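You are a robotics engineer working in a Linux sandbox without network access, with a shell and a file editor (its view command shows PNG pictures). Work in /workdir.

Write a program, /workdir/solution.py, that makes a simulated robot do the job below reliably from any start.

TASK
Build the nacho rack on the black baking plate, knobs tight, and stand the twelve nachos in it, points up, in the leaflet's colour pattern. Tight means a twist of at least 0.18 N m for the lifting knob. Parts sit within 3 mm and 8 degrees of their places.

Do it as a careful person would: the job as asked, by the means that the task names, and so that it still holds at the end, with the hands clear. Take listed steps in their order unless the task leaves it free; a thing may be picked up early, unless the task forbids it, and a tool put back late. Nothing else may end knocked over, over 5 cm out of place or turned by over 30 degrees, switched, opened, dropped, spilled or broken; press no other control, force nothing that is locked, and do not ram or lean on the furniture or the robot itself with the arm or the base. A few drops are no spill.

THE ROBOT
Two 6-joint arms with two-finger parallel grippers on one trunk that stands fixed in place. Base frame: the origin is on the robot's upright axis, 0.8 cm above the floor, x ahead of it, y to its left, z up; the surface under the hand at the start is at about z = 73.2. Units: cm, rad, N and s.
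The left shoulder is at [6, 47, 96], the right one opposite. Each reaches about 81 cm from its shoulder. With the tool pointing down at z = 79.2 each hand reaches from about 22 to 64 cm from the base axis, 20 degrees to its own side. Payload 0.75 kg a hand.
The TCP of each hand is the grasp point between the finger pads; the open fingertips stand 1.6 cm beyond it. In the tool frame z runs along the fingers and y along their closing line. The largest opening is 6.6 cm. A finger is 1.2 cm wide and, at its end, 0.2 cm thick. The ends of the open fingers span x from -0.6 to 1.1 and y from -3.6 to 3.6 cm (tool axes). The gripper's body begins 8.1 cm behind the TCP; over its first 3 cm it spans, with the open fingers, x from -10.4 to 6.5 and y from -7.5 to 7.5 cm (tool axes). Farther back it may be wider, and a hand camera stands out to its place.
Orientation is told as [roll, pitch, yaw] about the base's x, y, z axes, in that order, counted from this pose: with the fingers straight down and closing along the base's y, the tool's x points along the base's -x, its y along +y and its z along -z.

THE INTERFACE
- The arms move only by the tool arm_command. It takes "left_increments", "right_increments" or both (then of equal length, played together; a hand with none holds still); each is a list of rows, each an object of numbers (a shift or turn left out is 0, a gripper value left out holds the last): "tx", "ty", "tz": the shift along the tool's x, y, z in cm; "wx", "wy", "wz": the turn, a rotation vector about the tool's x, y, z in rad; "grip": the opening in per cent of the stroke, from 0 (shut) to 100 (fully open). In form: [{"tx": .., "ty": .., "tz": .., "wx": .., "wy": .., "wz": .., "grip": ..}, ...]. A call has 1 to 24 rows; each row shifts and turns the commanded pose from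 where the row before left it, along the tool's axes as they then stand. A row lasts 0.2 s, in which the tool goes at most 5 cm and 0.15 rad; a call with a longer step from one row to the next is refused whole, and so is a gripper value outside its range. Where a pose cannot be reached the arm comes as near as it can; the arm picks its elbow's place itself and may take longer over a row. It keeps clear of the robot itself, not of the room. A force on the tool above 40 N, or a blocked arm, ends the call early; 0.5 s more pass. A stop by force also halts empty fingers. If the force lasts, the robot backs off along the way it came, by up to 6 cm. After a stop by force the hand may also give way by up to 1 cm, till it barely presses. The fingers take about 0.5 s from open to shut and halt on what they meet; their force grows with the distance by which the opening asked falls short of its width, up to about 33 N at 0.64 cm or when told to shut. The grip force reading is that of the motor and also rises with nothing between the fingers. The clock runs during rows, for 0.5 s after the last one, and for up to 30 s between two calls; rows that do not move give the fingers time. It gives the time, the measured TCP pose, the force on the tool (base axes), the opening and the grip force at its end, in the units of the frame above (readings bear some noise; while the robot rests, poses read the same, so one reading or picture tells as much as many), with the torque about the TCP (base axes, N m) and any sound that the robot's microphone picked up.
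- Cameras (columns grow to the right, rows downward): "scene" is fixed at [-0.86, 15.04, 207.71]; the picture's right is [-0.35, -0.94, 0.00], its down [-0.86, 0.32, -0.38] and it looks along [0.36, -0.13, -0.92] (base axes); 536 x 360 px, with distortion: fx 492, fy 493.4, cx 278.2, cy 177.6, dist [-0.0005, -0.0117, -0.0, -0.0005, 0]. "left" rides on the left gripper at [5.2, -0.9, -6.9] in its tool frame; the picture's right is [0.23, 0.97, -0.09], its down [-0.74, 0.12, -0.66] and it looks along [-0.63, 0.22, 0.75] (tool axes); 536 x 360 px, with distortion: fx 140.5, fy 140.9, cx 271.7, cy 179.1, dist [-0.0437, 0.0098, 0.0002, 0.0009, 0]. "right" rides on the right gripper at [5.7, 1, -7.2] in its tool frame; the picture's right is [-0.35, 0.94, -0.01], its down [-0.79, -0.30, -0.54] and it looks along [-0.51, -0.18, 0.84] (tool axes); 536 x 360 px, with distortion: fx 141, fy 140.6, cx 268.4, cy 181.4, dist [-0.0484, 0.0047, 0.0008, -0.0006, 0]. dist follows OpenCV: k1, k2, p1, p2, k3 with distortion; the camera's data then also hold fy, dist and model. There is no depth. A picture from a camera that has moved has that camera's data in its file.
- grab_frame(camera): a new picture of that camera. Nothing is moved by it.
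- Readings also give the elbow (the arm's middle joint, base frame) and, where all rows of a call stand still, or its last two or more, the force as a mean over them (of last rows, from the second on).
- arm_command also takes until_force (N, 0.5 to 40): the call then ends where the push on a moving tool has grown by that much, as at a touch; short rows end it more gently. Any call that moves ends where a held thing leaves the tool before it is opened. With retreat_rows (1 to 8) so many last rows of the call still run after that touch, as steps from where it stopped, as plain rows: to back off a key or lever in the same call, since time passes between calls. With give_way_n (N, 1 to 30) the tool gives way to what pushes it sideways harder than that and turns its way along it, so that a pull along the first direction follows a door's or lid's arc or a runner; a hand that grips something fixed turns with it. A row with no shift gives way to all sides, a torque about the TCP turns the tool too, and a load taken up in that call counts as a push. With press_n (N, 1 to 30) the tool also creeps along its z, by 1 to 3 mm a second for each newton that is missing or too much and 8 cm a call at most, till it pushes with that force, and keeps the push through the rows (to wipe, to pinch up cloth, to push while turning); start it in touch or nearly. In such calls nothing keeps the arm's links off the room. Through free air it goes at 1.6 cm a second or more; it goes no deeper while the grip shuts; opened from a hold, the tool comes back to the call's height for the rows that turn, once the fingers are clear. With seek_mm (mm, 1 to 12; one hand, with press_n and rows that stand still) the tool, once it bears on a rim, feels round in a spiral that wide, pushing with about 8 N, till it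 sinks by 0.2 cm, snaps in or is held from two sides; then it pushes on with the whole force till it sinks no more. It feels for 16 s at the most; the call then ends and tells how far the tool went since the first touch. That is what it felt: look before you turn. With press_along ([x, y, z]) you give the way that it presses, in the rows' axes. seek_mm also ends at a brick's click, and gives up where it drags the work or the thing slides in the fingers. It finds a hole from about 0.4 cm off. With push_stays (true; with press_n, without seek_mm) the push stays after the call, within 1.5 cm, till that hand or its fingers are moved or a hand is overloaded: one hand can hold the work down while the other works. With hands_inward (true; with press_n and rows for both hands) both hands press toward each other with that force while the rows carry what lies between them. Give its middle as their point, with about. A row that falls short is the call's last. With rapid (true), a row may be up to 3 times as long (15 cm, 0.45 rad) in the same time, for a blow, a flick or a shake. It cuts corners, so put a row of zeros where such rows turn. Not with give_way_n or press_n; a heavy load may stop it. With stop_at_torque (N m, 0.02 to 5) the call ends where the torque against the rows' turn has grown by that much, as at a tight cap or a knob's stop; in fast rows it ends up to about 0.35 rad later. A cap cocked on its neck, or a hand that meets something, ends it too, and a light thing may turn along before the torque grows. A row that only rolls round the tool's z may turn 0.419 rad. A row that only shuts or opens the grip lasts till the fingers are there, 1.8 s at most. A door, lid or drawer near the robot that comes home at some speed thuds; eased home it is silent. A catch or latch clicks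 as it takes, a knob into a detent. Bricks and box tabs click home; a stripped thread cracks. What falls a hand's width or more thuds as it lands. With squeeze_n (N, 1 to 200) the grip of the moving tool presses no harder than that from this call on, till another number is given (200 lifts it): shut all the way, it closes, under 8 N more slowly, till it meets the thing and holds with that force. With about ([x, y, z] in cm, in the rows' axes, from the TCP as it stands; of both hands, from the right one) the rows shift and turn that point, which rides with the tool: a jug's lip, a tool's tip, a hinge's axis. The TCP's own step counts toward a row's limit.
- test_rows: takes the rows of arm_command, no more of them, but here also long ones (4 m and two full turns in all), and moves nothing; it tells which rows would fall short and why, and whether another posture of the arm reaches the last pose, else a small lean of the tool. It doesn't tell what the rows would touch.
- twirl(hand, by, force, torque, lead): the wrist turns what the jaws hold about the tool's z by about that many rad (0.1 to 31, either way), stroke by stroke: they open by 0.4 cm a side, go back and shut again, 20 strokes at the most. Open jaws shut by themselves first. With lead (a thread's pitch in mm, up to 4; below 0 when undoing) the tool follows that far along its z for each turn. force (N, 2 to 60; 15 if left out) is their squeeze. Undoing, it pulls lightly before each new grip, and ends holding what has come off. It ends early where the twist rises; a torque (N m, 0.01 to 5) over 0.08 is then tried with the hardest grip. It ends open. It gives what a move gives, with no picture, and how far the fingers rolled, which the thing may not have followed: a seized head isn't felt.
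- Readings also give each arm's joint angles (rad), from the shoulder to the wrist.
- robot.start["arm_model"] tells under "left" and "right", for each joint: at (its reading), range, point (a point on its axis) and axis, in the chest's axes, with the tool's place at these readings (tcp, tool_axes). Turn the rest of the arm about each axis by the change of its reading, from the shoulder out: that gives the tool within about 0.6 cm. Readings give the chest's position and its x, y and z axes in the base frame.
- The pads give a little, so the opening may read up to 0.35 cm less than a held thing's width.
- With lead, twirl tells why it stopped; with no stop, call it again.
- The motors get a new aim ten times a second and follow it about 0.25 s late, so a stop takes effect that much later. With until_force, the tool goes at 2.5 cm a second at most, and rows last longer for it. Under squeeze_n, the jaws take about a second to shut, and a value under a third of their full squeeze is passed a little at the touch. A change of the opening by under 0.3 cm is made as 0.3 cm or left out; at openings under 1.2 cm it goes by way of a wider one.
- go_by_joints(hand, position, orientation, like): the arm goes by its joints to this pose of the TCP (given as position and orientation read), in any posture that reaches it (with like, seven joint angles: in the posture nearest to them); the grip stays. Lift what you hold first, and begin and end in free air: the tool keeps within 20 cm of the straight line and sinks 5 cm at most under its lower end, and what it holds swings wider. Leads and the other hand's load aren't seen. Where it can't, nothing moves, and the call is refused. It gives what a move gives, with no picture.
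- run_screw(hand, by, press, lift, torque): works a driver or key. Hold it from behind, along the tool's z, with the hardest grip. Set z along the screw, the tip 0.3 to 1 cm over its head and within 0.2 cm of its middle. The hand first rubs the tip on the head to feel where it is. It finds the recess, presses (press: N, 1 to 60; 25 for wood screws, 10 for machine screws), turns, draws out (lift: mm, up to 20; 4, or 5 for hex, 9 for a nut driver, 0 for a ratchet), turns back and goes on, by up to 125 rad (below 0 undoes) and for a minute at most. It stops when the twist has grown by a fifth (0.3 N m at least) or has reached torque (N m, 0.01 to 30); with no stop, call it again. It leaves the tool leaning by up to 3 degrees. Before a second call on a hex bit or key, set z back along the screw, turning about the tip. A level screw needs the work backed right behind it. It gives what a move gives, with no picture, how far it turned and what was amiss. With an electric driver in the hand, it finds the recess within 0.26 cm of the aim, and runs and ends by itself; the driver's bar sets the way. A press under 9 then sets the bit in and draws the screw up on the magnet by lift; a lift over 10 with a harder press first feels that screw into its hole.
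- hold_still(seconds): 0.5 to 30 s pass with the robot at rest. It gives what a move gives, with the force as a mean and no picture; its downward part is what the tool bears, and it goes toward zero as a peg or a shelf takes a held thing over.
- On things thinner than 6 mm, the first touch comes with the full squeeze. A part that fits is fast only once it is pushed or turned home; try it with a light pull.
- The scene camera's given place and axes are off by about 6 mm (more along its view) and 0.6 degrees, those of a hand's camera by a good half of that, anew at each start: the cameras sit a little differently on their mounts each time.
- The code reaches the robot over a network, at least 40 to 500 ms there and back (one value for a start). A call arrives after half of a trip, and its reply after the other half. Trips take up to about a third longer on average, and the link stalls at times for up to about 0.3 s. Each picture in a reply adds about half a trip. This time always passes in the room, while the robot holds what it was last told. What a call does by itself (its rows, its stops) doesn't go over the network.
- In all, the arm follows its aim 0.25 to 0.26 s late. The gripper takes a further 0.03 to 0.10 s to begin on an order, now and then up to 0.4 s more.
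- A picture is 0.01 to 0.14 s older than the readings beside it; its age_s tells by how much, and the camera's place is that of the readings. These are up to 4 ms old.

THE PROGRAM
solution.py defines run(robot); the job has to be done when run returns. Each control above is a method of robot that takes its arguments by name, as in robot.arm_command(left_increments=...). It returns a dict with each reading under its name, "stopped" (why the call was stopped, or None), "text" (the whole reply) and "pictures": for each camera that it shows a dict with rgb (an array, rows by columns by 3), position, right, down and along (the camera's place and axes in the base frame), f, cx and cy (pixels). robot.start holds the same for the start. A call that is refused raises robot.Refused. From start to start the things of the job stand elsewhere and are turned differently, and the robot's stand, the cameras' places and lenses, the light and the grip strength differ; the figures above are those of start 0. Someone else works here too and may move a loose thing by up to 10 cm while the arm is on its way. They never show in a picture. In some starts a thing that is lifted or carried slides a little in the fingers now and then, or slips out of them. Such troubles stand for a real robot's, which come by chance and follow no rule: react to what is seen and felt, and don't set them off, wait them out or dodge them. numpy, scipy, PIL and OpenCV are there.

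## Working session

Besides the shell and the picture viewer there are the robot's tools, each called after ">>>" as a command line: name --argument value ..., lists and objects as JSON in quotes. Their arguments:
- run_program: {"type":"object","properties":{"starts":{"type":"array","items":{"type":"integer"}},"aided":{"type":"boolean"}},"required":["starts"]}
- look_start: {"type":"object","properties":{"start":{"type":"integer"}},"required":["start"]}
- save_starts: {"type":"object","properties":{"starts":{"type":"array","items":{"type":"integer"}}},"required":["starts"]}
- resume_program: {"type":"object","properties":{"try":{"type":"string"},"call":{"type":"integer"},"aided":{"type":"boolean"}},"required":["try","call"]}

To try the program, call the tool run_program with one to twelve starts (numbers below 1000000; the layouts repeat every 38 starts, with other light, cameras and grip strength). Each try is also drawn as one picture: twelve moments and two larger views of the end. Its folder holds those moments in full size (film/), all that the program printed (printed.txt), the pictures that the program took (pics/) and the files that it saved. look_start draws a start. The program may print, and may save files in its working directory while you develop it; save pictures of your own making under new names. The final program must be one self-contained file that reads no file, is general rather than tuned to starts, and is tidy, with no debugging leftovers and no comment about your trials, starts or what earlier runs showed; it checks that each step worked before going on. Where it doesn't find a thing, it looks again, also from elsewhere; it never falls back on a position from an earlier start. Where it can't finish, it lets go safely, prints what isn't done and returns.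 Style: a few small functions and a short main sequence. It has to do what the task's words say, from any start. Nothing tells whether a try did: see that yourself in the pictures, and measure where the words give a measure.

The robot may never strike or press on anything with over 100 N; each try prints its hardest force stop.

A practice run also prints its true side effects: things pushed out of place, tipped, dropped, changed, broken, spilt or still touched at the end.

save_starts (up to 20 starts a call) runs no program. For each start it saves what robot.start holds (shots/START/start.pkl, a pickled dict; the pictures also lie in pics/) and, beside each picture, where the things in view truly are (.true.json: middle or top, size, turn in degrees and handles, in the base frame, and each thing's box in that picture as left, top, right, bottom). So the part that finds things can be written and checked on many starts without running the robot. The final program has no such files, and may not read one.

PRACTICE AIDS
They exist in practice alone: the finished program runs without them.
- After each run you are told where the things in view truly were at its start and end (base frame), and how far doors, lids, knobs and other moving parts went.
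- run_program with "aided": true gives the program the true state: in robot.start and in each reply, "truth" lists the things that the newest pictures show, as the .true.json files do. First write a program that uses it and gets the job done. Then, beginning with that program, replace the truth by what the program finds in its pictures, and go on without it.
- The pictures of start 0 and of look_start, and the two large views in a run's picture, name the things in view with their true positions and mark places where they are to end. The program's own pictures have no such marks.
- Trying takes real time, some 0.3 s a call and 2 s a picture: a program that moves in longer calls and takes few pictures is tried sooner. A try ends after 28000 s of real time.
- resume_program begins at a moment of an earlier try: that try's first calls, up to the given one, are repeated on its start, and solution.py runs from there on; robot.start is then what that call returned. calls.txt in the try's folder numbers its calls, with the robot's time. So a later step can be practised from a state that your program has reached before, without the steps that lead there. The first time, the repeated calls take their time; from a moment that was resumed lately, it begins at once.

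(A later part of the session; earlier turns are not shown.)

```bash
cd /workdir && cat src/a_geometry.py src/b_shapes.py src/c_vision.py
```

```text
"""Builds the nacho rack on the baking plate and loads it as the leaflet shows.

Edge models of the parts are matched in every picture. One Kalman filter holds the poses of
the parts together with the errors of the arms and cameras, so looking also calibrates.
Lengths are in cm, angles in rad, and poses are 4 x 4 matrices in the base frame.
"""
import collections
import itertools
import operator

import cv2
import numpy as np
from numpy.linalg import inv, norm
from scipy.optimize import linear_sum_assignment
from scipy.spatial import ConvexHull, cKDTree
from scipy.spatial.transform import Rotation

DEG = np.pi / 180


class Trouble(Exception):
    """A step did not work."""


# ---------------------------------------------------------------- poses

def shift(x=0.0, y=0.0, z=0.0):
    pose = np.eye(4)
    pose[:3, 3] = x, y, z
    return pose


def turn(x=0.0, y=0.0, z=0.0):
    pose = np.eye(4)
    pose[:3, :3] = cv2.Rodrigues(np.array([x, y, z], float))[0]
    return pose


def frame(step):
    return shift(*step[:3]) @ turn(*step[3:])


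def step_of(pose):
    return np.r_[pose[:3, 3], Rotation.from_matrix(pose[:3, :3]).as_rotvec()]


def apply(pose, points):
    return np.asarray(points) @ pose[:3, :3].T + pose[:3, 3]


def adjoint(pose):
    """Carries a small step in the pose's own axes over to the frame that the pose is given in."""
    axes = pose[:3, :3]
    matrix = np.zeros((6, 6))
    matrix[:3, :3] = matrix[3:, 3:] = axes
    matrix[:3, 3:] = np.cross(pose[:3, 3], axes.T).T
    return matrix


def yaw_of(pose):
    return np.arctan2(pose[1, 0], pose[0, 0])


def downward(x, y, z, yaw=0.0, pitch=0.0):
    """A pose of the tool with its fingers down. At yaw 0 its camera is on the side of -x; pitch lowers the camera."""
    return shift(x, y, z) @ turn(z=yaw * DEG) @ turn(y=(180 - pitch) * DEG)


def off_line(point, a, b):
    """The distance of a point from the stretch between a and b."""
    return norm(a + (b - a) * np.clip((point - a) @ (b - a) / ((b - a) @ (b - a) + 1e-9), 0, 1) - point)


def grid(*axes):
    return np.array(list(itertools.product(*axes)), float)


def spread(xy, z, tilt, yaw):
    """Standard deviations of a pose, from cm and degrees."""
    return np.array([xy, xy, z, tilt * DEG, tilt * DEG, yaw * DEG])


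# ---------------------------------------------------------------- the parts, at nominal size

def box(half_x, half_y, low, high):
    return grid((-half_x, half_x), (-half_y, half_y), (low, high))


def oblong(x, y, half_x, half_y, z):
    return np.array([[x + i * half_x, y + j * half_y, z] for i, j in ((1, 1), (-1, 1), (-1, -1), (1, -1))])


def circle(x, radius, z, count=10):
    angle = np.arange(count) * 2 * np.pi / count
    radius = radius / np.cos(np.pi / count)
    return np.c_[x + radius * np.cos(angle), radius * np.sin(angle), np.full(count, z)]


def edge(a, b, face, other, room, step):
    """Rows of point, outward way, the face's normal, the next face's normal and the room to the next edge."""
    count = max(1, round(norm(b - a) / step))
    out = np.cross(b - a, face) / norm(b - a)
    return [np.r_[a + (b - a) * (i + 0.5) / count, out, face, other, room] for i in range(count)]


def rim(corners, room, step, up=(0, 0, 1)):
    """The edges round an upper face, or round an opening in it where the corners run clockwise."""
    rows = []
    for a, b in zip(corners, np.roll(corners, -1, 0)):
        rows += edge(a, b, up, np.negative(up), room, min(step, max(norm(b - a) / 3, 0.3)))
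    return rows


def outline(corners, room, step):
    """The edges of a convex body, each of which counts where it lies on the silhouette."""
    hull, rows = ConvexHull(corners), []
    for simplex, plane, neighbours in zip(hull.simplices, hull.equations, hull.neighbors):
        for k, other in enumerate(hull.equations[neighbours]):
            if plane[:3] @ other[:3] < 0.9999:
                a, b = corners[np.delete(simplex, k)]
                if np.cross(b - a, plane[:3]) @ (corners[simplex[k]] - a) > 0:
                    a, b = b, a
                rows += edge(a, b, plane[:3], other[:3], room, step)
    return rows


def surface(corners, step):
    """Points all over a convex body, about a step apart."""
    points = []
    for a, b, c in corners[ConvexHull(corners).simplices]:
        shares = grid(*[np.linspace(0, 1, int(2 * norm(side) / step) + 2) for side in (b - a, c - a)])
        points.append(a + shares[shares.sum(1) < 1.001] @ [b - a, c - a])
    points = np.vstack([corners, *points])
    return np.vstack([corners, points[np.unique(np.round(points / step), axis=0, return_index=True)[1]]])


class Shape:
    """Convex bodies, edges to match, and a tint: the colour weights whose sum drops outward across an edge.

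    Nachos are seen against all sorts of things, and their tint is simply their colour.
    """

    def __init__(self, name, bodies, edges=(), tint=(0, 0, 0), scales=True):
        self.name, self.bodies, self.scales = name, bodies, scales
        self.surface = np.vstack([surface(body, 0.3 if scales else 0.6) for body in bodies])
        self.edges = np.array([np.r_[row, tint] for row in edges])
        self.planes = [np.unique(ConvexHull(body).equations.round(6), axis=0) for body in bodies]
        self.skins = [np.vstack([body, np.unique(np.array(outline(body, 1, 0.6))[:, :3].round(3), axis=0)])
                      for body in bodies]
        self.corners = np.vstack(bodies)
        self.middle = (self.corners.min(0) + self.corners.max(0)) / 2
        self.radius = norm(self.corners - self.middle, axis=1).max()

    def distance(self, points):
        """How far points lie outside the bodies, at least; below zero inside."""
        return np.min([(points @ planes[:, :3].T + planes[:, 3]).max(-1) for planes in self.planes], axis=0)


END, ROWS, COLUMNS = 9.9, (5.7, 1.9, -1.9, -5.7), (-5.9, 0.0, 5.9)
PLATE_TOP, RAIL_TOP, BAR_TOP, KNOB_TOP, NACHO_TOP = 0.7, 1.6, 0.8, 2.8, 4.4
SHORT_PIN_TOP, LONG_PIN_TOP, STUD_TOP, SLOT_DEPTH = 1.75, 3.0, 4.3, 0.9
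BOARD_SLOTS = [shift(x, y, 0.5) for x, y in grid((-3.6, 3.6), (-4, 0, 4))]


def plate_shape():
    body = np.vstack([box(11.5, 7.8, 0.32, 0.62), box(11.3, 7.6, 0.03, 0.73)])
    posts = [box(0.3, 0.3, PLATE_TOP, top) + (x, y, 0)
             for x in (-END, END) for y, top in ((ROWS[0], LONG_PIN_TOP), (0, STUD_TOP), (ROWS[3], LONG_PIN_TOP))]
    return Shape("plate", [body] + posts, outline(body, 3, 0.6), (0.6, -1.6, 0.5))


def strip_shape(name, half, top, holes, slots, tint):
    body = box(half, 0.9, 0, top)
    edges = rim(oblong(0, 0, half, 0.9, top), 0.6, 0.6)
    for x, radius in holes:
        edges += rim(circle(x, radius, top)[::-1], radius, 1)
    for x in slots:
        edges += rim(oblong(x, 0, 2.7, 0.31, top)[::-1], 0.3, 0.9)
    return Shape(name, [body], edges, tint)


def knob_shape():
    head = np.vstack([circle(0, radius, z, 16) for radius, z in ((1.26, 1.6), (1.26, 2.62), (1.08, KNOB_TOP))])
    stem = np.vstack([circle(0, 0.645, z, 12) for z in (0, 1.6)])
    return Shape("knob", [head, stem], outline(head, 1, 0.3) + outline(stem, 1, 0.3), (0.45, -1, 0))


def board_shape():
    body = box(7.5, 6, 0, 1.5)
    return Shape("board", [body], rim(oblong(0, 0, 7.5, 6, 1.5), 2, 0.6), (1, -0.4, -0.3))


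def nacho_shape(name, colour):
    body = np.vstack([box(half, 0.11, z, z) for half, z in ((2.43, 0), (2.53, 0.17), (0.1, NACHO_TOP))])[::2]
    return Shape(name, [body], outline(body, 1, 0.2), colour)


def finger_shape(side):
    tip, middle, knuckle, root = (grid(x, side * np.array(y), [z]) for x, y, z in (
        ((-0.15, 0.83), (0, 0.17), 1.53), ((-1.24, 1.44), (0.3, 1.52), -1.5),
        ((-2.6, 3.3), (0.4, 2.9), -4.4), ((-3.7, 3.3), (0.5, 4.0), -8.1)))
    end = np.vstack([tip, middle])
    edges = [row for row in outline(end, 1, 0.15) if row[2] > -1.45]
    return Shape("finger", [end, np.vstack([middle, knuckle, root])], edges, (0, -1, 0), scales=False)


PLATE, KNOB, BOARD = plate_shape(), knob_shape(), board_shape()
RAIL = strip_shape("rail", 10.8, RAIL_TOP, ((-END, 0.29), (END, 0.29)), COLUMNS, (0.5, -0.1, 0.3))
BAR = strip_shape("bar", 6.8, BAR_TOP, ((ROWS[3], 0.29), (0, 0.34), (ROWS[0], 0.29)), (), (0.6, -0.5, 0.6))
NACHOS = (nacho_shape("red nacho", (0.7, 0.37, 0.34)), nacho_shape("green nacho", (0.53, 0.67, 0.32)),
          nacho_shape("yellow nacho", (0.82, 0.76, 0.37)))
FINGERS = {side: finger_shape(side) for side in (1, -1)}
PALM = Shape("palm", [box(3.4, 6, -20, -8.1)], scales=False)
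HAND_ROOM = np.vstack([surface(body, 0.9) for body in (
    box(4.2, 8.3, -20, -7.5), box(9, 3.3, -12, -7.4) - (2, 0, 0), box(2, 3, -12, -5.8) + (5.5, 0, 0))])

# The middle and the width of each colour, as the logarithms of red / green, blue / green and brightness.
TABLE_COLOUR = (-0.23, -0.22, 0), (0.06, 0.07, 0.7)
RACK_COLOUR = (-0.1, -0.1, -0.1), (0.09, 0.11, 1.0)
COLOURS = {
    PLATE: ((-0.11, -0.08, -0.6), (0.1, 0.12, 0.38)),
    BOARD: ((0.11, -0.43, 0.08), (0.14, 0.2, 0.45)),
    RAIL: ((-0.1, -0.13, 0.38), (0.1, 0.12, 0.35)),
    BAR: ((-0.11, -0.09, 0.3), (0.095, 0.11, 0.55)),
    KNOB: ((0.78, -0.3, 0.15), (0.3, 0.4, 0.5)),
    NACHOS[0]: ((0.6, -0.1, -0.35), (0.27, 0.28, 0.5)),
    NACHOS[1]: ((-0.23, -0.69, -0.35), (0.13, 0.25, 0.6)),
    NACHOS[2]: ((0.07, -0.68, -0.2), (0.12, 0.18, 0.6)),
}
# The same for what stands in a board's slot, taken against the board's own colour.
SLOT_COLOURS = {
    NACHOS[0]: ((0.51, 0.4, -0.56), (0.1, 0.14, 0.2)),
    NACHOS[1]: ((-0.33, -0.22, -0.61), (0.06, 0.08, 0.2)),
    NACHOS[2]: ((-0.02, -0.21, -0.32), (0.07, 0.08, 0.2)),
    None: ((-0.03, 0.03, 0.02), (0.05, 0.06, 0.15)),
}
COUNTS = dict(zip(COLOURS, (1, 2, 4, 2, 2, 4, 4, 4)))


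# ---------------------------------------------------------------- pictures

def camera_pose(picture):
    pose = shift(*picture["position"])
    u, _, v = np.linalg.svd(np.stack([picture["right"], picture["down"], picture["along"]], 1))
    pose[:3, :3] = u @ v
    return pose


class View:
    """A picture of a hand's camera, with the stance of its arm and the matches made in it."""

    def __init__(self, arm, picture):
        self.arm, self.picture, self.matches = arm, picture, {}
        self.rgb = cv2.GaussianBlur(np.float32(picture["rgb"]), (0, 0), 0.6)
        self.size = np.array(self.rgb.shape[1::-1])
        self.pose = camera_pose(picture)
        self.stance = self.pose @ inv(arm.mount), arm.width

    def enter(self):
        """Puts the arm as it stood for this picture."""
        self.arm.stand(*self.stance)
        self.pose = self.arm.camera.pose

    def project(self, points):
        """Pixels of points in the camera's frame; those outside the lens' field go far off."""
        lens = self.picture
        k1, k2, p1, p2, k3 = lens["dist"]
        depth = np.maximum(points[..., 2], 1e-3)
        x, y = points[..., 0] / depth, points[..., 1] / depth
        r = x * x + y * y
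        gain = 1 + r * (k1 + r * (k2 + r * k3))
        u = lens["f"] * (x * gain + 2 * p1 * x * y + p2 * (r + 2 * x * x)) + lens["cx"]
        v = lens["fy"] * (y * gain + p1 * (r + 2 * y * y) + 2 * p2 * x * y) + lens["cy"]
        sound = (r < 6) & (1 + r * (3 * k1 + r * (5 * k2 + 7 * r * k3)) > 0.3)
        return np.where(sound[..., None], np.stack([u, v], -1), -1000.0)

    def pixels(self, points):
        return self.project(apply(inv(self.pose), points))

    def cover(self, nodes, above=0):
        """A mask of the pixels that the nodes' bodies cover, as far as they are above a height."""
        mask = np.zeros(self.size[::-1], np.uint8)
        for node in nodes:
            for skin in node.shape.skins:
                points = apply(node.pose, skin * node.size)
                pixels = self.pixels(points[points[:, 2] > above])
                pixels = np.int32(pixels[pixels[:, 0] > -1000] + 0.5)
                if len(pixels):
                    cv2.fillConvexPoly(mask, cv2.convexHull(pixels), 1)
        return cv2.dilate(mask, np.ones((3, 3)))

    def shows(self, pixels, cover):
        u, v = np.moveaxis(np.int32(pixels + 0.5).clip(0, self.size - 1), -1, 0)
        return self.within(pixels) & (cover[v, u] == 0)

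    def within(self, pixels, border=3):
        return ((pixels >= border) & (pixels < self.size - 1 - border)).all(-1)

    def sample(self, pixels):
        colours = cv2.remap(self.rgb, np.float32(pixels), None, cv2.INTER_LINEAR, borderMode=cv2.BORDER_REPLICATE)
        return colours * self.arm.gain

    def hues(self, pixels):
        red, green, blue = np.moveaxis(np.log(self.sample(pixels) + 0.03), -1, 0)
        return red - green, blue - green, np.maximum(np.maximum(red, green), blue)


def likeness(hues, colour, lenience=1):
    return 1 / (1 + sum(((value - mean) / (width * lenience)) ** 2 for value, mean, width in zip(hues, *colour)) ** 3)


def crossed(planes, eye, points):
    """Which of the lines from the eye to the points pass through a convex body."""
    start = planes[:, :3] @ eye + planes[:, 3]
    rate = (points - eye) @ planes[:, :3].T
    at = -start / np.where(abs(rate) < 1e-9, 1e-9, rate)
    enter = np.where(rate <= -1e-9, at, 0).max(1)
    leave = np.where(rate > -1e-9, at, 1).min(1)
    return np.maximum(enter, 0) < np.minimum(leave, 1)


class Match:
    """Fits a shape's edges to a view, near a pose and within that pose's covariance.

    The result is a step in the shape's own axes, followed by a change of scale.
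    """
    ACROSS = np.arange(-3.5, 3.6, 0.5)
    STIFF = np.diag((1, 1, 1, 1e6, 1e6, 1e6, 1e6))

    def __init__(self, view, node, covariance, hidden):
        self.view, self.edges, self.start, self.scale, self.hidden = view, node.edges, node.pose, node.size, hidden
        self.step, self.bloom, self.quality, self.count, self.doubt = np.zeros(7), 0.0, 0.0, 0, 0.0
        self.covariance, self.shape, self.lenience = covariance + 1e-10 * np.eye(7), node.shape, 2.1 if node.held else 1.5
        self.prior = inv(self.covariance)
        if self.choose_edges():
            self.search(1.0)
            self.search(0.25)
        for width in (1.2, 0.7, 0.45):
            if (width < 1 or self.choose_edges()) and self.count:
                self.refine(width)

    @property
    def pose(self):
        return self.start @ frame(self.step[:6])

    @property
    def sound(self):
        """The wider the search was, the more it takes to trust its result."""
        quality, share = (np.interp(self.doubt, (1, 8), bounds) for bounds in ((0.45, 0.75), (0.1, 0.4)))
        return self.quality > quality and (self.share > share or self.count > 60)

    def evidence(self, covariance):
        """The log likelihood of the edges found, had the pose this covariance."""
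        widened = np.eye(7) + self.information @ covariance
        return (self.pull @ covariance @ np.linalg.solve(widened, self.pull) - np.linalg.slogdet(widened)[1]) / 2

    def choose_edges(self):
        rows = self.edges
        sight = (inv(self.pose) @ self.view.pose)[:3, 3] - rows[:, :3] * self.scale
        self.rows = rows[((sight * rows[:, 6:9]).sum(1) > 0) & ((sight * rows[:, 9:12]).sum(1) < 0)]
        pixels, _, _, room = self.lay_out()
        inside = self.view.within(pixels)
        self.rows = self.rows[inside & (room > 1.2)]
        self.rows = self.rows[~self.hidden(apply(self.pose, self.rows[:, :3] * self.scale))]
        self.share = len(self.rows) / max(1, (~inside | (room > 1.2)).sum())
        self.count = len(self.rows) if len(self.rows) >= 8 else 0
        return self.count

    def lay_out(self):
        """The edges' pixels, their outward normals, how a step moves them and their room in pixels."""
        rows, size, project = self.rows, self.scale + self.step[6], self.view.project
        seen = inv(self.view.pose) @ self.pose
        points = apply(seen, rows[:, :3] * size)
        pixels = project(points)
        rate = (project(points[:, None] + 1e-3 * seen[:3, :3].T) - pixels[:, None]) * 1e3
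        along = np.einsum("nij,ni->nj", rate, np.cross(rows[:, 6:9], rows[:, 3:6]))
        normal = along[:, ::-1] * (-1, 1) / (norm(along, axis=1)[:, None] + 1e-9)
        slope = np.einsum("nij,nj->ni", rate, normal)
        moves = np.c_[slope, np.cross(rows[:, :3] * size, slope), (rows[:, :3] * slope).sum(1)]
        is_rim = (rows[:, 6:9] * rows[:, 9:12]).sum(1) < -0.999
        room = rows[:, 12] * np.where(is_rim, abs((slope * rows[:, 3:6]).sum(1)), norm(slope, axis=1))
        return pixels, normal, moves, room

    def drops(self, pixels, normal, across):
        """How much the shape's colour falls off at distances across each edge."""
        line = pixels[:, None] + across[:, None] * normal[:, None]
        side = (normal[:, ::-1] * (-1, 1))[:, None]
        colours, tints = sum(self.view.sample(line + k * side) for k in (-1, 0, 1)) / 3, self.rows[:, None, 13:]
        level = (colours * tints).sum(2)
        if self.shape not in NACHOS:
            return -np.gradient(level, across, axis=1)
        unlike = norm(colours - (0.3 + 0.7 * level[..., None] / (tints[0] ** 2).sum()) * tints, axis=2)
        inside = likeness(self.view.hues(line - 1.2 * normal[:, None]), COLOURS[self.shape], self.lenience)
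        return 1.6 * inside * np.gradient(unlike, across, axis=1)

    def search(self, share):
        """Looks through a wide uncertainty with ever narrower clouds of trial steps."""
        pixels, normal, moves, _ = self.lay_out()
        cloud = self.covariance * share ** 2
        doubt = np.percentile(np.sqrt(((moves @ cloud) * moves).sum(1)), 90)
        self.doubt = max(self.doubt, doubt)
        if doubt < 0.8:
            return
        span = int(min(3 * doubt + 4, 70))
        score = np.tanh(self.drops(pixels, normal, np.arange(-span, span + 1.0)) / 0.1).clip(0) ** 2
        chance, mean, weight = np.random.default_rng(0), np.zeros(7), self.worth(moves)
        starts = np.arange(len(score)) * score.shape[1]
        for blur in np.geomspace(max(doubt / 4, 1.0), 0.8, 4 if doubt < 3 else 9):
            soft = cv2.GaussianBlur(score, (2 * int(3 * blur) + 1, 1), blur).ravel() * np.sqrt(blur)
            steps = mean + chance.standard_normal((500, 7)) @ np.linalg.cholesky(cloud).T
            at = np.int32(steps @ moves.T + span + 0.5).clip(0, 2 * span)
            whole = steps + self.step
            worth = 60 * soft[starts + at] @ weight - 0.5 * ((whole @ self.prior) * whole).sum(1)
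            best = steps[np.argsort(-worth)[:40]]
            mean, cloud = best[:10].mean(0), 0.8 * np.cov(best.T) + 0.2 * cloud
        self.step += mean

    def worth(self, moves):
        """Weights that favour the few edges which alone fix a direction, such as a rail's ends."""
        leverage = ((moves @ inv(moves.T @ moves + self.STIFF)) * moves).sum(1) ** 0.6
        return leverage / leverage.sum()

    def refine(self, width):
        pixels, normal, moves, _ = self.lay_out()
        drop = self.drops(pixels, normal, self.ACROSS)
        before, here, after = drop[:, :-2], drop[:, 1:-1], drop[:, 2:]
        peaks = here * (here >= before) * (here > after) * np.exp(-0.5 * (self.ACROSS[1:-1] / (2.5 * width)) ** 2)
        at = np.arange(len(drop)), peaks.argmax(1)
        bend = np.maximum(2 * here[at] - before[at] - after[at], 1e-6)
        offset = self.ACROSS[1:-1][at[1]] + 0.25 * (after[at] - before[at]) / bend
        clear = ((here[at] * (peaks[at] > 0) - 0.025) / 0.035).clip(0, 1)
        aim = offset + moves @ self.step
        for _ in range(3):
            weight = clear / (1 + ((aim - moves @ self.step - self.bloom) / width) ** 2) ** 2
            weight = weight / (0.3 ** 2 * (1 + weight.sum() / 40))
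            common = weight / (weight.sum() + 1 / 0.25 ** 2)
            lever = (moves - common @ moves).T * weight
            self.information, self.pull = lever @ moves, lever @ aim
            self.step = np.linalg.solve(self.information + self.prior, self.pull)
            self.bloom = np.clip(common @ (aim - moves @ self.step), -0.5, 0.7)
        self.fits = clear * (abs(aim - moves @ self.step - self.bloom) < 0.8)
        self.quality = self.fits @ self.worth(moves)
```

```bash
cd /workdir && cat src/d_world.py src/e_arm.py src/f_scene.py
```

```text
# ---------------------------------------------------------------- the filter

class Node:
    """A frame whose place on its parent is estimated, with or without a shape. `fitted` marks a part in its seat."""

    def __init__(self, world, parent, local, doubt, shape=None):
        self.world, self.shape, self.joint = world, shape, np.eye(4)
        self.span = slice(6 * len(world.nodes), 6 * len(world.nodes) + 6)
        self.put(parent, local, doubt)

    @property
    def pose(self):
        return (self.parent.pose if self.parent else np.eye(4)) @ self.joint @ self.local

    @property
    def size(self):
        return self.world.scale if self.shape.scales else 1.0

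    @property
    def middle(self):
        return apply(self.pose, self.shape.middle * self.size)

    @property
    def points(self):
        return apply(self.pose, self.shape.surface * self.size)

    @property
    def edges(self):
        """Its own edges and those of the rack's parts that are fitted on it."""
        rows = [self.shape.edges]
        for part in self.parts:
            if part.fitted and part.shape not in NACHOS:
                rows.append(part.shape.edges.copy())
                rows[-1][:, :12] = (part.shape.edges[:, :12].reshape(-1, 3) @ part.local[:3, :3].T).reshape(-1, 12)
                rows[-1][:, :3] += part.local[:3, 3] / self.size
        return np.vstack(rows)

    @property
    def parts(self):
        return [node for node in self.world.nodes if node.parent is self]

    @property
    def held(self):
        return self.parent.shape is PALM

    @property
    def found(self):
        return self.shape not in COLOURS or self.parent is not None and self.parent.found

    def distance(self, points):
        return self.shape.distance(apply(inv(self.pose), points) / self.size) * self.size

    def lever(self, at):
        """How the filter's state moves this frame, as a step of the pose `at` fixed to it."""
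        rows = self.parent.lever(at) if self.parent else np.zeros((6, len(self.world.covariance)))
        rows[:, self.span] = adjoint(inv(at) @ self.pose)
        return rows

    def put(self, parent, local, doubt):
        """Forgets where the frame was, and sets it on a parent."""
        self.parent, self.local, self.fitted = parent, local, False
        self.fade(np.zeros(6), doubt)

    def fit(self, parent, local):
        self.put(parent, local, np.zeros(6))
        self.fitted = True

    def lose(self):
        self.put(None, np.eye(4), np.zeros(6))

    def fade(self, kept, doubt):
        """Keeps a share of each error and adds a fresh doubt."""
        covariance = self.world.covariance
        covariance[self.span] *= np.asarray(kept)[:, None]
        covariance[:, self.span] *= kept
        self.loosen(np.diag(np.square(doubt)))

    def loosen(self, covariance):
        self.world.covariance[self.span, self.span] += covariance


class Filter:
    """The joint estimate of all frames, with the parts' common scale as its last entry."""
    ROOM = 47

    def __init__(self):
        self.nodes, self.scale = [], 1.0
        self.covariance = np.diag(np.r_[np.zeros(6 * self.ROOM), 0.05 ** 2])

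    def add(self, parent, local, doubt, shape=None):
        self.nodes.append(Node(self, parent, local, doubt, shape))
        return self.nodes[-1]

    def save(self):
        return self.scale, self.covariance.copy(), {node: node.local for node in self.nodes}

    def restore(self, saved):
        self.scale, self.covariance, places = saved
        for node, local in places.items():
            node.local = local

    def relation(self, node, other):
        """How the state moves a node against another and changes its size, and the covariance of both."""
        pose = node.pose
        rows = np.vstack([node.lever(pose) - other.lever(pose), np.zeros(len(self.covariance))])
        rows[6, -1] = node.shape.scales
        return rows, rows @ self.covariance @ rows.T

    def update(self, rows, information, pull):
        cross = self.covariance @ rows.T
        gain = cross @ inv(np.eye(len(rows)) + information @ rows @ cross)
        self.covariance -= gain @ information @ cross.T
        self.covariance += (self.covariance.T - self.covariance) / 2
        change = gain @ pull
        self.scale += change[-1]
        for node in self.nodes:
            node.local = node.local @ frame(change[node.span])


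# ---------------------------------------------------------------- the arms

UPPER_ARM, FOREARM, WRIST = (5.955, 0, 30), 30, 19.97
PLATFORM = 17.1, 84.8  # The arms keep clear of their platform, out to this x and up to this z.
BACKLASH, SAG = np.array([2, 14, 6, 3, 3, 3]) / 1000, np.array([0, 10, 0, 0, 0, 0]) / 1000
JOINT_AXES, RELUCTANCE = (5, 4, 4, 5, 4, 5), (100, 50, 200, 100, 70, 70)
LEAST_TURN = np.array([1, 1.5, 3, 2, 2, 2]) / 1000
WOBBLE = spread(0.04, 0.04, 0.12, 0.12)


class Arm:
    """An arm's chain of frames, each with its estimated error, and its last readings."""

    def __init__(self, world, name, start):
        self.world, self.name, self.side = world, name, 1 if name == "left" else -1
        self.shoulder = np.array([6, 47 * self.side, 96.0])
        self.reading = self.command = self.told_pose(start)
        self.mount = inv(self.reading) @ camera_pose(start["pictures"][name])
        self.gain = np.float32(1)
        self.links = [world.add(None, shift(*self.shoulder), (0.6, 0.3, 0.3, 0.001, 0.001, 0.001))]
        for axis, doubt in zip(JOINT_AXES, (0.6, 0.6, 0.6, 1.5, 1.5, 3)):
            self.links.append(world.add(self.links[-1], np.eye(4), np.eye(6)[axis] * doubt * DEG))
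        self.tool = world.add(self.links[-1], np.eye(4), WOBBLE, PALM)
        self.tool.joint = shift(z=WRIST)
        self.camera = world.add(self.tool, self.mount, spread(0.3, 0.3, 0.4, 0.4))
        self.fingers = [world.add(self.tool, np.eye(4), (0, 0.02, 0, 0, 0, 0), FINGERS[side]) for side in (1, -1)]
        self.read(start)

    def told_pose(self, reply):
        pose = shift(*reply[self.name + "_position"])
        pose[:3, :3] = Rotation.from_euler("xyz", reply[self.name + "_orientation"]).as_matrix() * (-1, 1, -1)
        return pose

    def read(self, reply):
        self.force, self.moment = (np.array(reply[self.name + key]) for key in ("_ft_force", "_moment"))
        self.squeezing = reply[self.name + "_gripper_force"] > 5
        self.stand(self.told_pose(reply), reply[self.name + "_width"])

    def stand(self, reading, width):
        """Sets the chain to a reading. The tool's own small error is renewed the more, the farther it has moved."""
        kept = np.exp(-norm(step_of(inv(self.reading) @ reading) / (40, 40, 40, 2, 2, 2)))
        self.tool.local = frame(step_of(self.tool.local) * kept)
        self.tool.fade(np.full(6, kept), WOBBLE * np.sqrt(1 - kept ** 2))
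        self.reading, self.width = reading, width
        for link, joint in zip(self.links[1:], self.joint_frames(self.angles(reading))):
            link.joint = joint
        for finger, side in zip(self.fingers, (1, -1)):
            finger.joint = shift(y=side * width / 2)

    @staticmethod
    def joint_frames(q):
        return (turn(z=q[0]), turn(y=q[1]), shift(*UPPER_ARM) @ turn(y=q[2]),
                shift(z=FOREARM) @ turn(z=q[3]), turn(y=q[4]), turn(z=q[5]))

    def pose_of(self, angles):
        return np.linalg.multi_dot([shift(*self.shoulder), *self.joint_frames(angles), shift(z=WRIST)])

    def wrist(self, pose):
        return pose[:3, 3] - WRIST * pose[:3, 2] - self.shoulder

    def angles(self, pose):
        """The joint angles that give a pose, or that stretch toward it."""
        x, y, z = wrist = self.wrist(pose)
        upper, crook = norm(UPPER_ARM), np.arctan2(UPPER_ARM[0], UPPER_ARM[2])
        far = min(norm(wrist), upper + FOREARM - 0.05)
        rise = np.arccos((upper ** 2 + far ** 2 - FOREARM ** 2) / (2 * upper * far))
        bend = np.arccos((far ** 2 - upper ** 2 - FOREARM ** 2) / (2 * upper * FOREARM))
        q = np.arctan2(y, x), np.arctan2(np.hypot(x, y), z) - rise - crook, bend + crook
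        m = (turn(z=q[0]) @ turn(y=q[1] + q[2])).T @ pose
        return np.r_[q, np.arctan2(m[1, 2], m[0, 2]), np.arccos(m[2, 2]), np.arctan2(m[2, 1], -m[2, 0])]

    def angles_for(self, pose):
        """The joint readings at which the tool truly has a pose."""
        angles = self.angles(pose)
        for _ in range(3):
            chain = [joint @ link.local for joint, link in zip(self.joint_frames(angles), self.links[1:])]
            true = np.linalg.multi_dot([self.links[0].pose, *chain, self.tool.joint @ self.tool.local])
            angles = self.angles(self.pose_of(angles) @ inv(true) @ pose)
        return angles

    @property
    def load(self):
        return next((thing for thing in self.world.things if thing.parent is self.tool), None)

    @property
    def rolled(self):
        return self.angles(self.reading)[5]

    @property
    def slack(self):
        """How far each joint's command is ahead of the joint."""
        return self.angles(self.command) + SAG - self.angles(self.reading)

    def line(self, start, end, pace):
        """Poses on the straight way between two postures, with the wrist turning as its joints allow."""
        a, b = self.pose_of(start)[:3, 3], self.pose_of(end)[:3, 3]
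        for count in itertools.count(int(norm(b - a) / pace) + 1):
            poses = [self.pose_of(angles) for angles in np.linspace(start, end, count + 1)]
            for pose, point in zip(poses, np.linspace(a, b, count + 1)):
                pose[:3, 3] = point
            if all(norm(step_of(inv(p) @ q)[3:]) < 0.145 for p, q in zip(poses, poses[1:])):
                return poses[1:]

    def rows(self, path):
        steps = [step_of(inv(a) @ b) for a, b in zip([self.command] + path, path)]
        self.command = path[-1]
        return [dict(zip(("tx", "ty", "tz", "wx", "wy", "wz"), step.round(6).tolist())) for step in steps]

    def route(self, poses, pace):
        """The commands that take the tool through true poses, with each joint's backlash taken up first."""
        stops = [self.angles(self.reading)] + [self.angles_for(pose) for pose in poses]
        slack, path = self.slack.clip(-BACKLASH, BACKLASH), []
        for start, end in zip(stops, stops[1:]):
            slack = np.where(abs(end - start) > 0.0005, np.sign(end - start) * BACKLASH, slack)
            path += self.line(self.angles((path or [self.command])[-1]), start + slack - SAG, 4)
            path += self.line(start + slack - SAG, end + slack - SAG, pace)
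        return path + path[-1:]

    def anchor(self, before):
        """Joints that have turned freely have their backlash taken up, which tells where the command now stands."""
        after = self.angles(self.reading)
        slack = np.where(abs(after - before) > 0.0035, np.sign(after - before), self.slack).clip(-BACKLASH, BACKLASH)
        self.command = self.pose_of(after + slack - SAG)

    def move(self, *poses, pace=4.0):
        before = self.angles_for(poses[-2]) if len(poses) > 1 else self.angles(self.reading)
        self.world.drive({self: self.route(poses, pace)})
        self.anchor(before)

    def ease(self):
        """Takes the command back to where the arm is, so that it presses on nothing."""
        end = self.angles(self.reading) + self.slack.clip(-BACKLASH / 2, BACKLASH / 2) - SAG
        self.world.drive({self: self.line(self.angles(self.command), end, 4)})

    def send(self, rows, **options):
        return self.world.call(self.world.robot.arm_command, **{self.name + "_increments": rows}, **options)

    def roll(self, angle, step, ahead=0.0, rests=0, **options):
        """Turns the tool about its own axis, and tells whether that was stopped."""
        count = int(abs(angle) / step) + 1
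        stopped = self.send([{"wz": float(angle / count), "tz": ahead / count}] * count + [{}] * rests, **options)["stopped"]
        self.command = self.reading if stopped else self.command @ shift(z=ahead) @ turn(z=angle)
        return stopped

    def nudge(self, at, step, sharpness):
        """Moves a frame that rides with the tool by a small step. The shoulder, which sticks most, only sinks."""
        rows = self.tool.lever(at)
        rates = np.stack([rows[:, link.span][:, axis] for link, axis in zip(self.links[1:], JOINT_AXES)], 1)
        system = np.vstack([rates * sharpness[:, None], np.diag(RELUCTANCE)])
        way = np.linalg.lstsq(system, np.r_[step * sharpness, np.zeros(6)], rcond=None)[0]
        way[1] = max(way[1], 0)
        way /= max(1, abs(way).max() / 0.1)
        sense = np.sign(way) * (abs(way) > LEAST_TURN)
        way += sense * np.maximum(0.6 * BACKLASH - sense * self.slack, 0)
        start = self.angles(self.command)
        self.world.drive({self: self.line(start, start + way, 1.5)})

    def grip(self, width, **options):
        self.send([{"grip": float(np.clip(width / 0.066, 0, 100))}], **options)


# ---------------------------------------------------------------- what lies on the table

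IN_SLOT = (0.1, 0.03, 0.02, 2 * DEG, 0.3 * DEG, 0.7 * DEG)
IN_HAND = (0.08, 0.03, 0.08, 1 * DEG, 1 * DEG, 0.7 * DEG)
PLAY_LYING = np.diag(spread(0.7, 0, 0, 6) ** 2)
PLAY_SEATED = np.diag(spread(0.2, 0.3, 5, 3) ** 2)
PLAY_HELD = np.diag(np.square((0.5, 0.04, 0.4, 1.5 * DEG, 8 * DEG, 0.7 * DEG)))


class World(Filter):
    """The arms and the things, kept up to date from pictures."""

    def __init__(self, robot):
        super().__init__()
        self.robot = robot
        self.table = self.add(None, shift(z=74), (0, 0, 0.8, 0, 0, 0))
        self.arms = [Arm(self, name, robot.start) for name in ("left", "right")]
        self.plate, *_ = [self.add(None, np.eye(4), np.zeros(6), shape) for shape in COUNTS for _ in range(COUNTS[shape])]
        self.hills, self.homes = np.zeros(CELLS.shape[:2], np.float32), {}

    def call(self, control, **arguments):
        reply = control(**arguments)
        for arm in self.arms:
            arm.read(reply)
        return reply

    def drive(self, paths, **options):
        """Leads the arms' commands through lists of poses, all in the same time."""
        count = max(map(len, paths.values()))
        rows = {arm.name + "_increments": arm.rows([path[k * len(path) // count] for k in range(count)])
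                for arm, path in paths.items()}
        for first in range(0, count, 24):
            part = {name: steps[first:first + 24] for name, steps in rows.items()}
            stopped = self.call(self.robot.arm_command, **part, **options)["stopped"]
            if stopped:
                for arm in paths:
                    arm.command = arm.reading
                raise Trouble(stopped)

    def shoot(self, arm):
        return View(arm, self.robot.grab_frame(camera=arm.name)["pictures"][arm.name])

    def look(self, arm, *keen):
        for thing in keen:
            thing.loosen(self.play(thing) / 1000)
        arm.tool.loosen(np.diag(WOBBLE ** 2) / 10)
        view = self.shoot(arm)
        self.see(view, keen=keen)
        return view

    @property
    def level(self):
        return self.table.pose[2, 3]

    def all(self, *shapes):
        return [node for shape in shapes for node in self.nodes if node.shape is shape and node.found]

    def lost(self, *shapes):
        return [node for node in self.nodes if node.shape in shapes and not node.parent]

    @property
    def things(self):
        return self.all(*COLOURS)

    def sized(self, pose, scale=None):
        return shift(*pose[:3, 3] * ((scale or self.scale) - 1)) @ pose

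    def play(self, thing):
        """The covariance of the ways in which a thing can come to shift."""
        if thing.held:
            carry = adjoint(inv(thing.local))
            return carry @ PLAY_HELD @ carry.T * thing.shape.scales
        return PLAY_LYING if thing.parent is self.table else PLAY_SEATED

    def see(self, view, things=None, keen=()):
        """Matches whatever has not yet been matched in a view; things in `keen` are sought more widely."""
        view.enter()
        fingers = view.arm.fingers if view.arm.width > 4 else []
        for node in fingers + (things or self.things):
            near = norm(node.middle - view.pose[:3, 3]) < min(50, 17 * node.shape.radius) and not node.fitted
            if near and not (node in view.matches and view.matches[node].sound):
                view.matches[node] = self.track(view, node, node in keen)
                view.pose = view.arm.camera.pose

    def screen(self, view, node):
        """A function that tells which points of a node are hidden from a view."""
        eye, middle, bodies = view.pose[:3, 3], node.middle, []
        for other in self.nodes:
            if other.shape and other.found and off_line(other.middle, eye, middle) < other.shape.radius + node.shape.radius + 1:
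                into = np.diag([1 / other.size] * 3 + [1]) @ inv(other.pose)
                own = other is node or other.fitted and other.parent is node
                bodies += [(into, planes + (0, 0, 0, 0.04 if own else -0.09)) for planes in other.shape.planes]

        def hidden(points, beyond=0.3):
            points = points + beyond * (eye - points) / norm(eye - points, axis=1)[:, None]
            return np.any([crossed(planes, apply(into, eye), apply(into, points)) for into, planes in bodies], axis=0)
        return hidden

    def track(self, view, node, keen):
        rows, sure = self.relation(node, view.arm.camera)
        play, hidden = np.pad(self.play(node), (0, 1)), self.screen(view, node)
        match = Match(view, node, 2 * sure + 0.01 * play, hidden)
        if match.count and (keen or match.quality < 0.5):
            wide = Match(view, node, 2 * sure + play, hidden)
            if wide.quality > max(0.6, match.quality + 0.03) and wide.sound:
                match = wide
        if match.sound:
            if match.quality > 0.6 and match.evidence(sure + play) > match.evidence(sure) + 5:
                node.loosen(play[:6, :6])
            self.update(rows, match.information, match.pull)
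        return match
```

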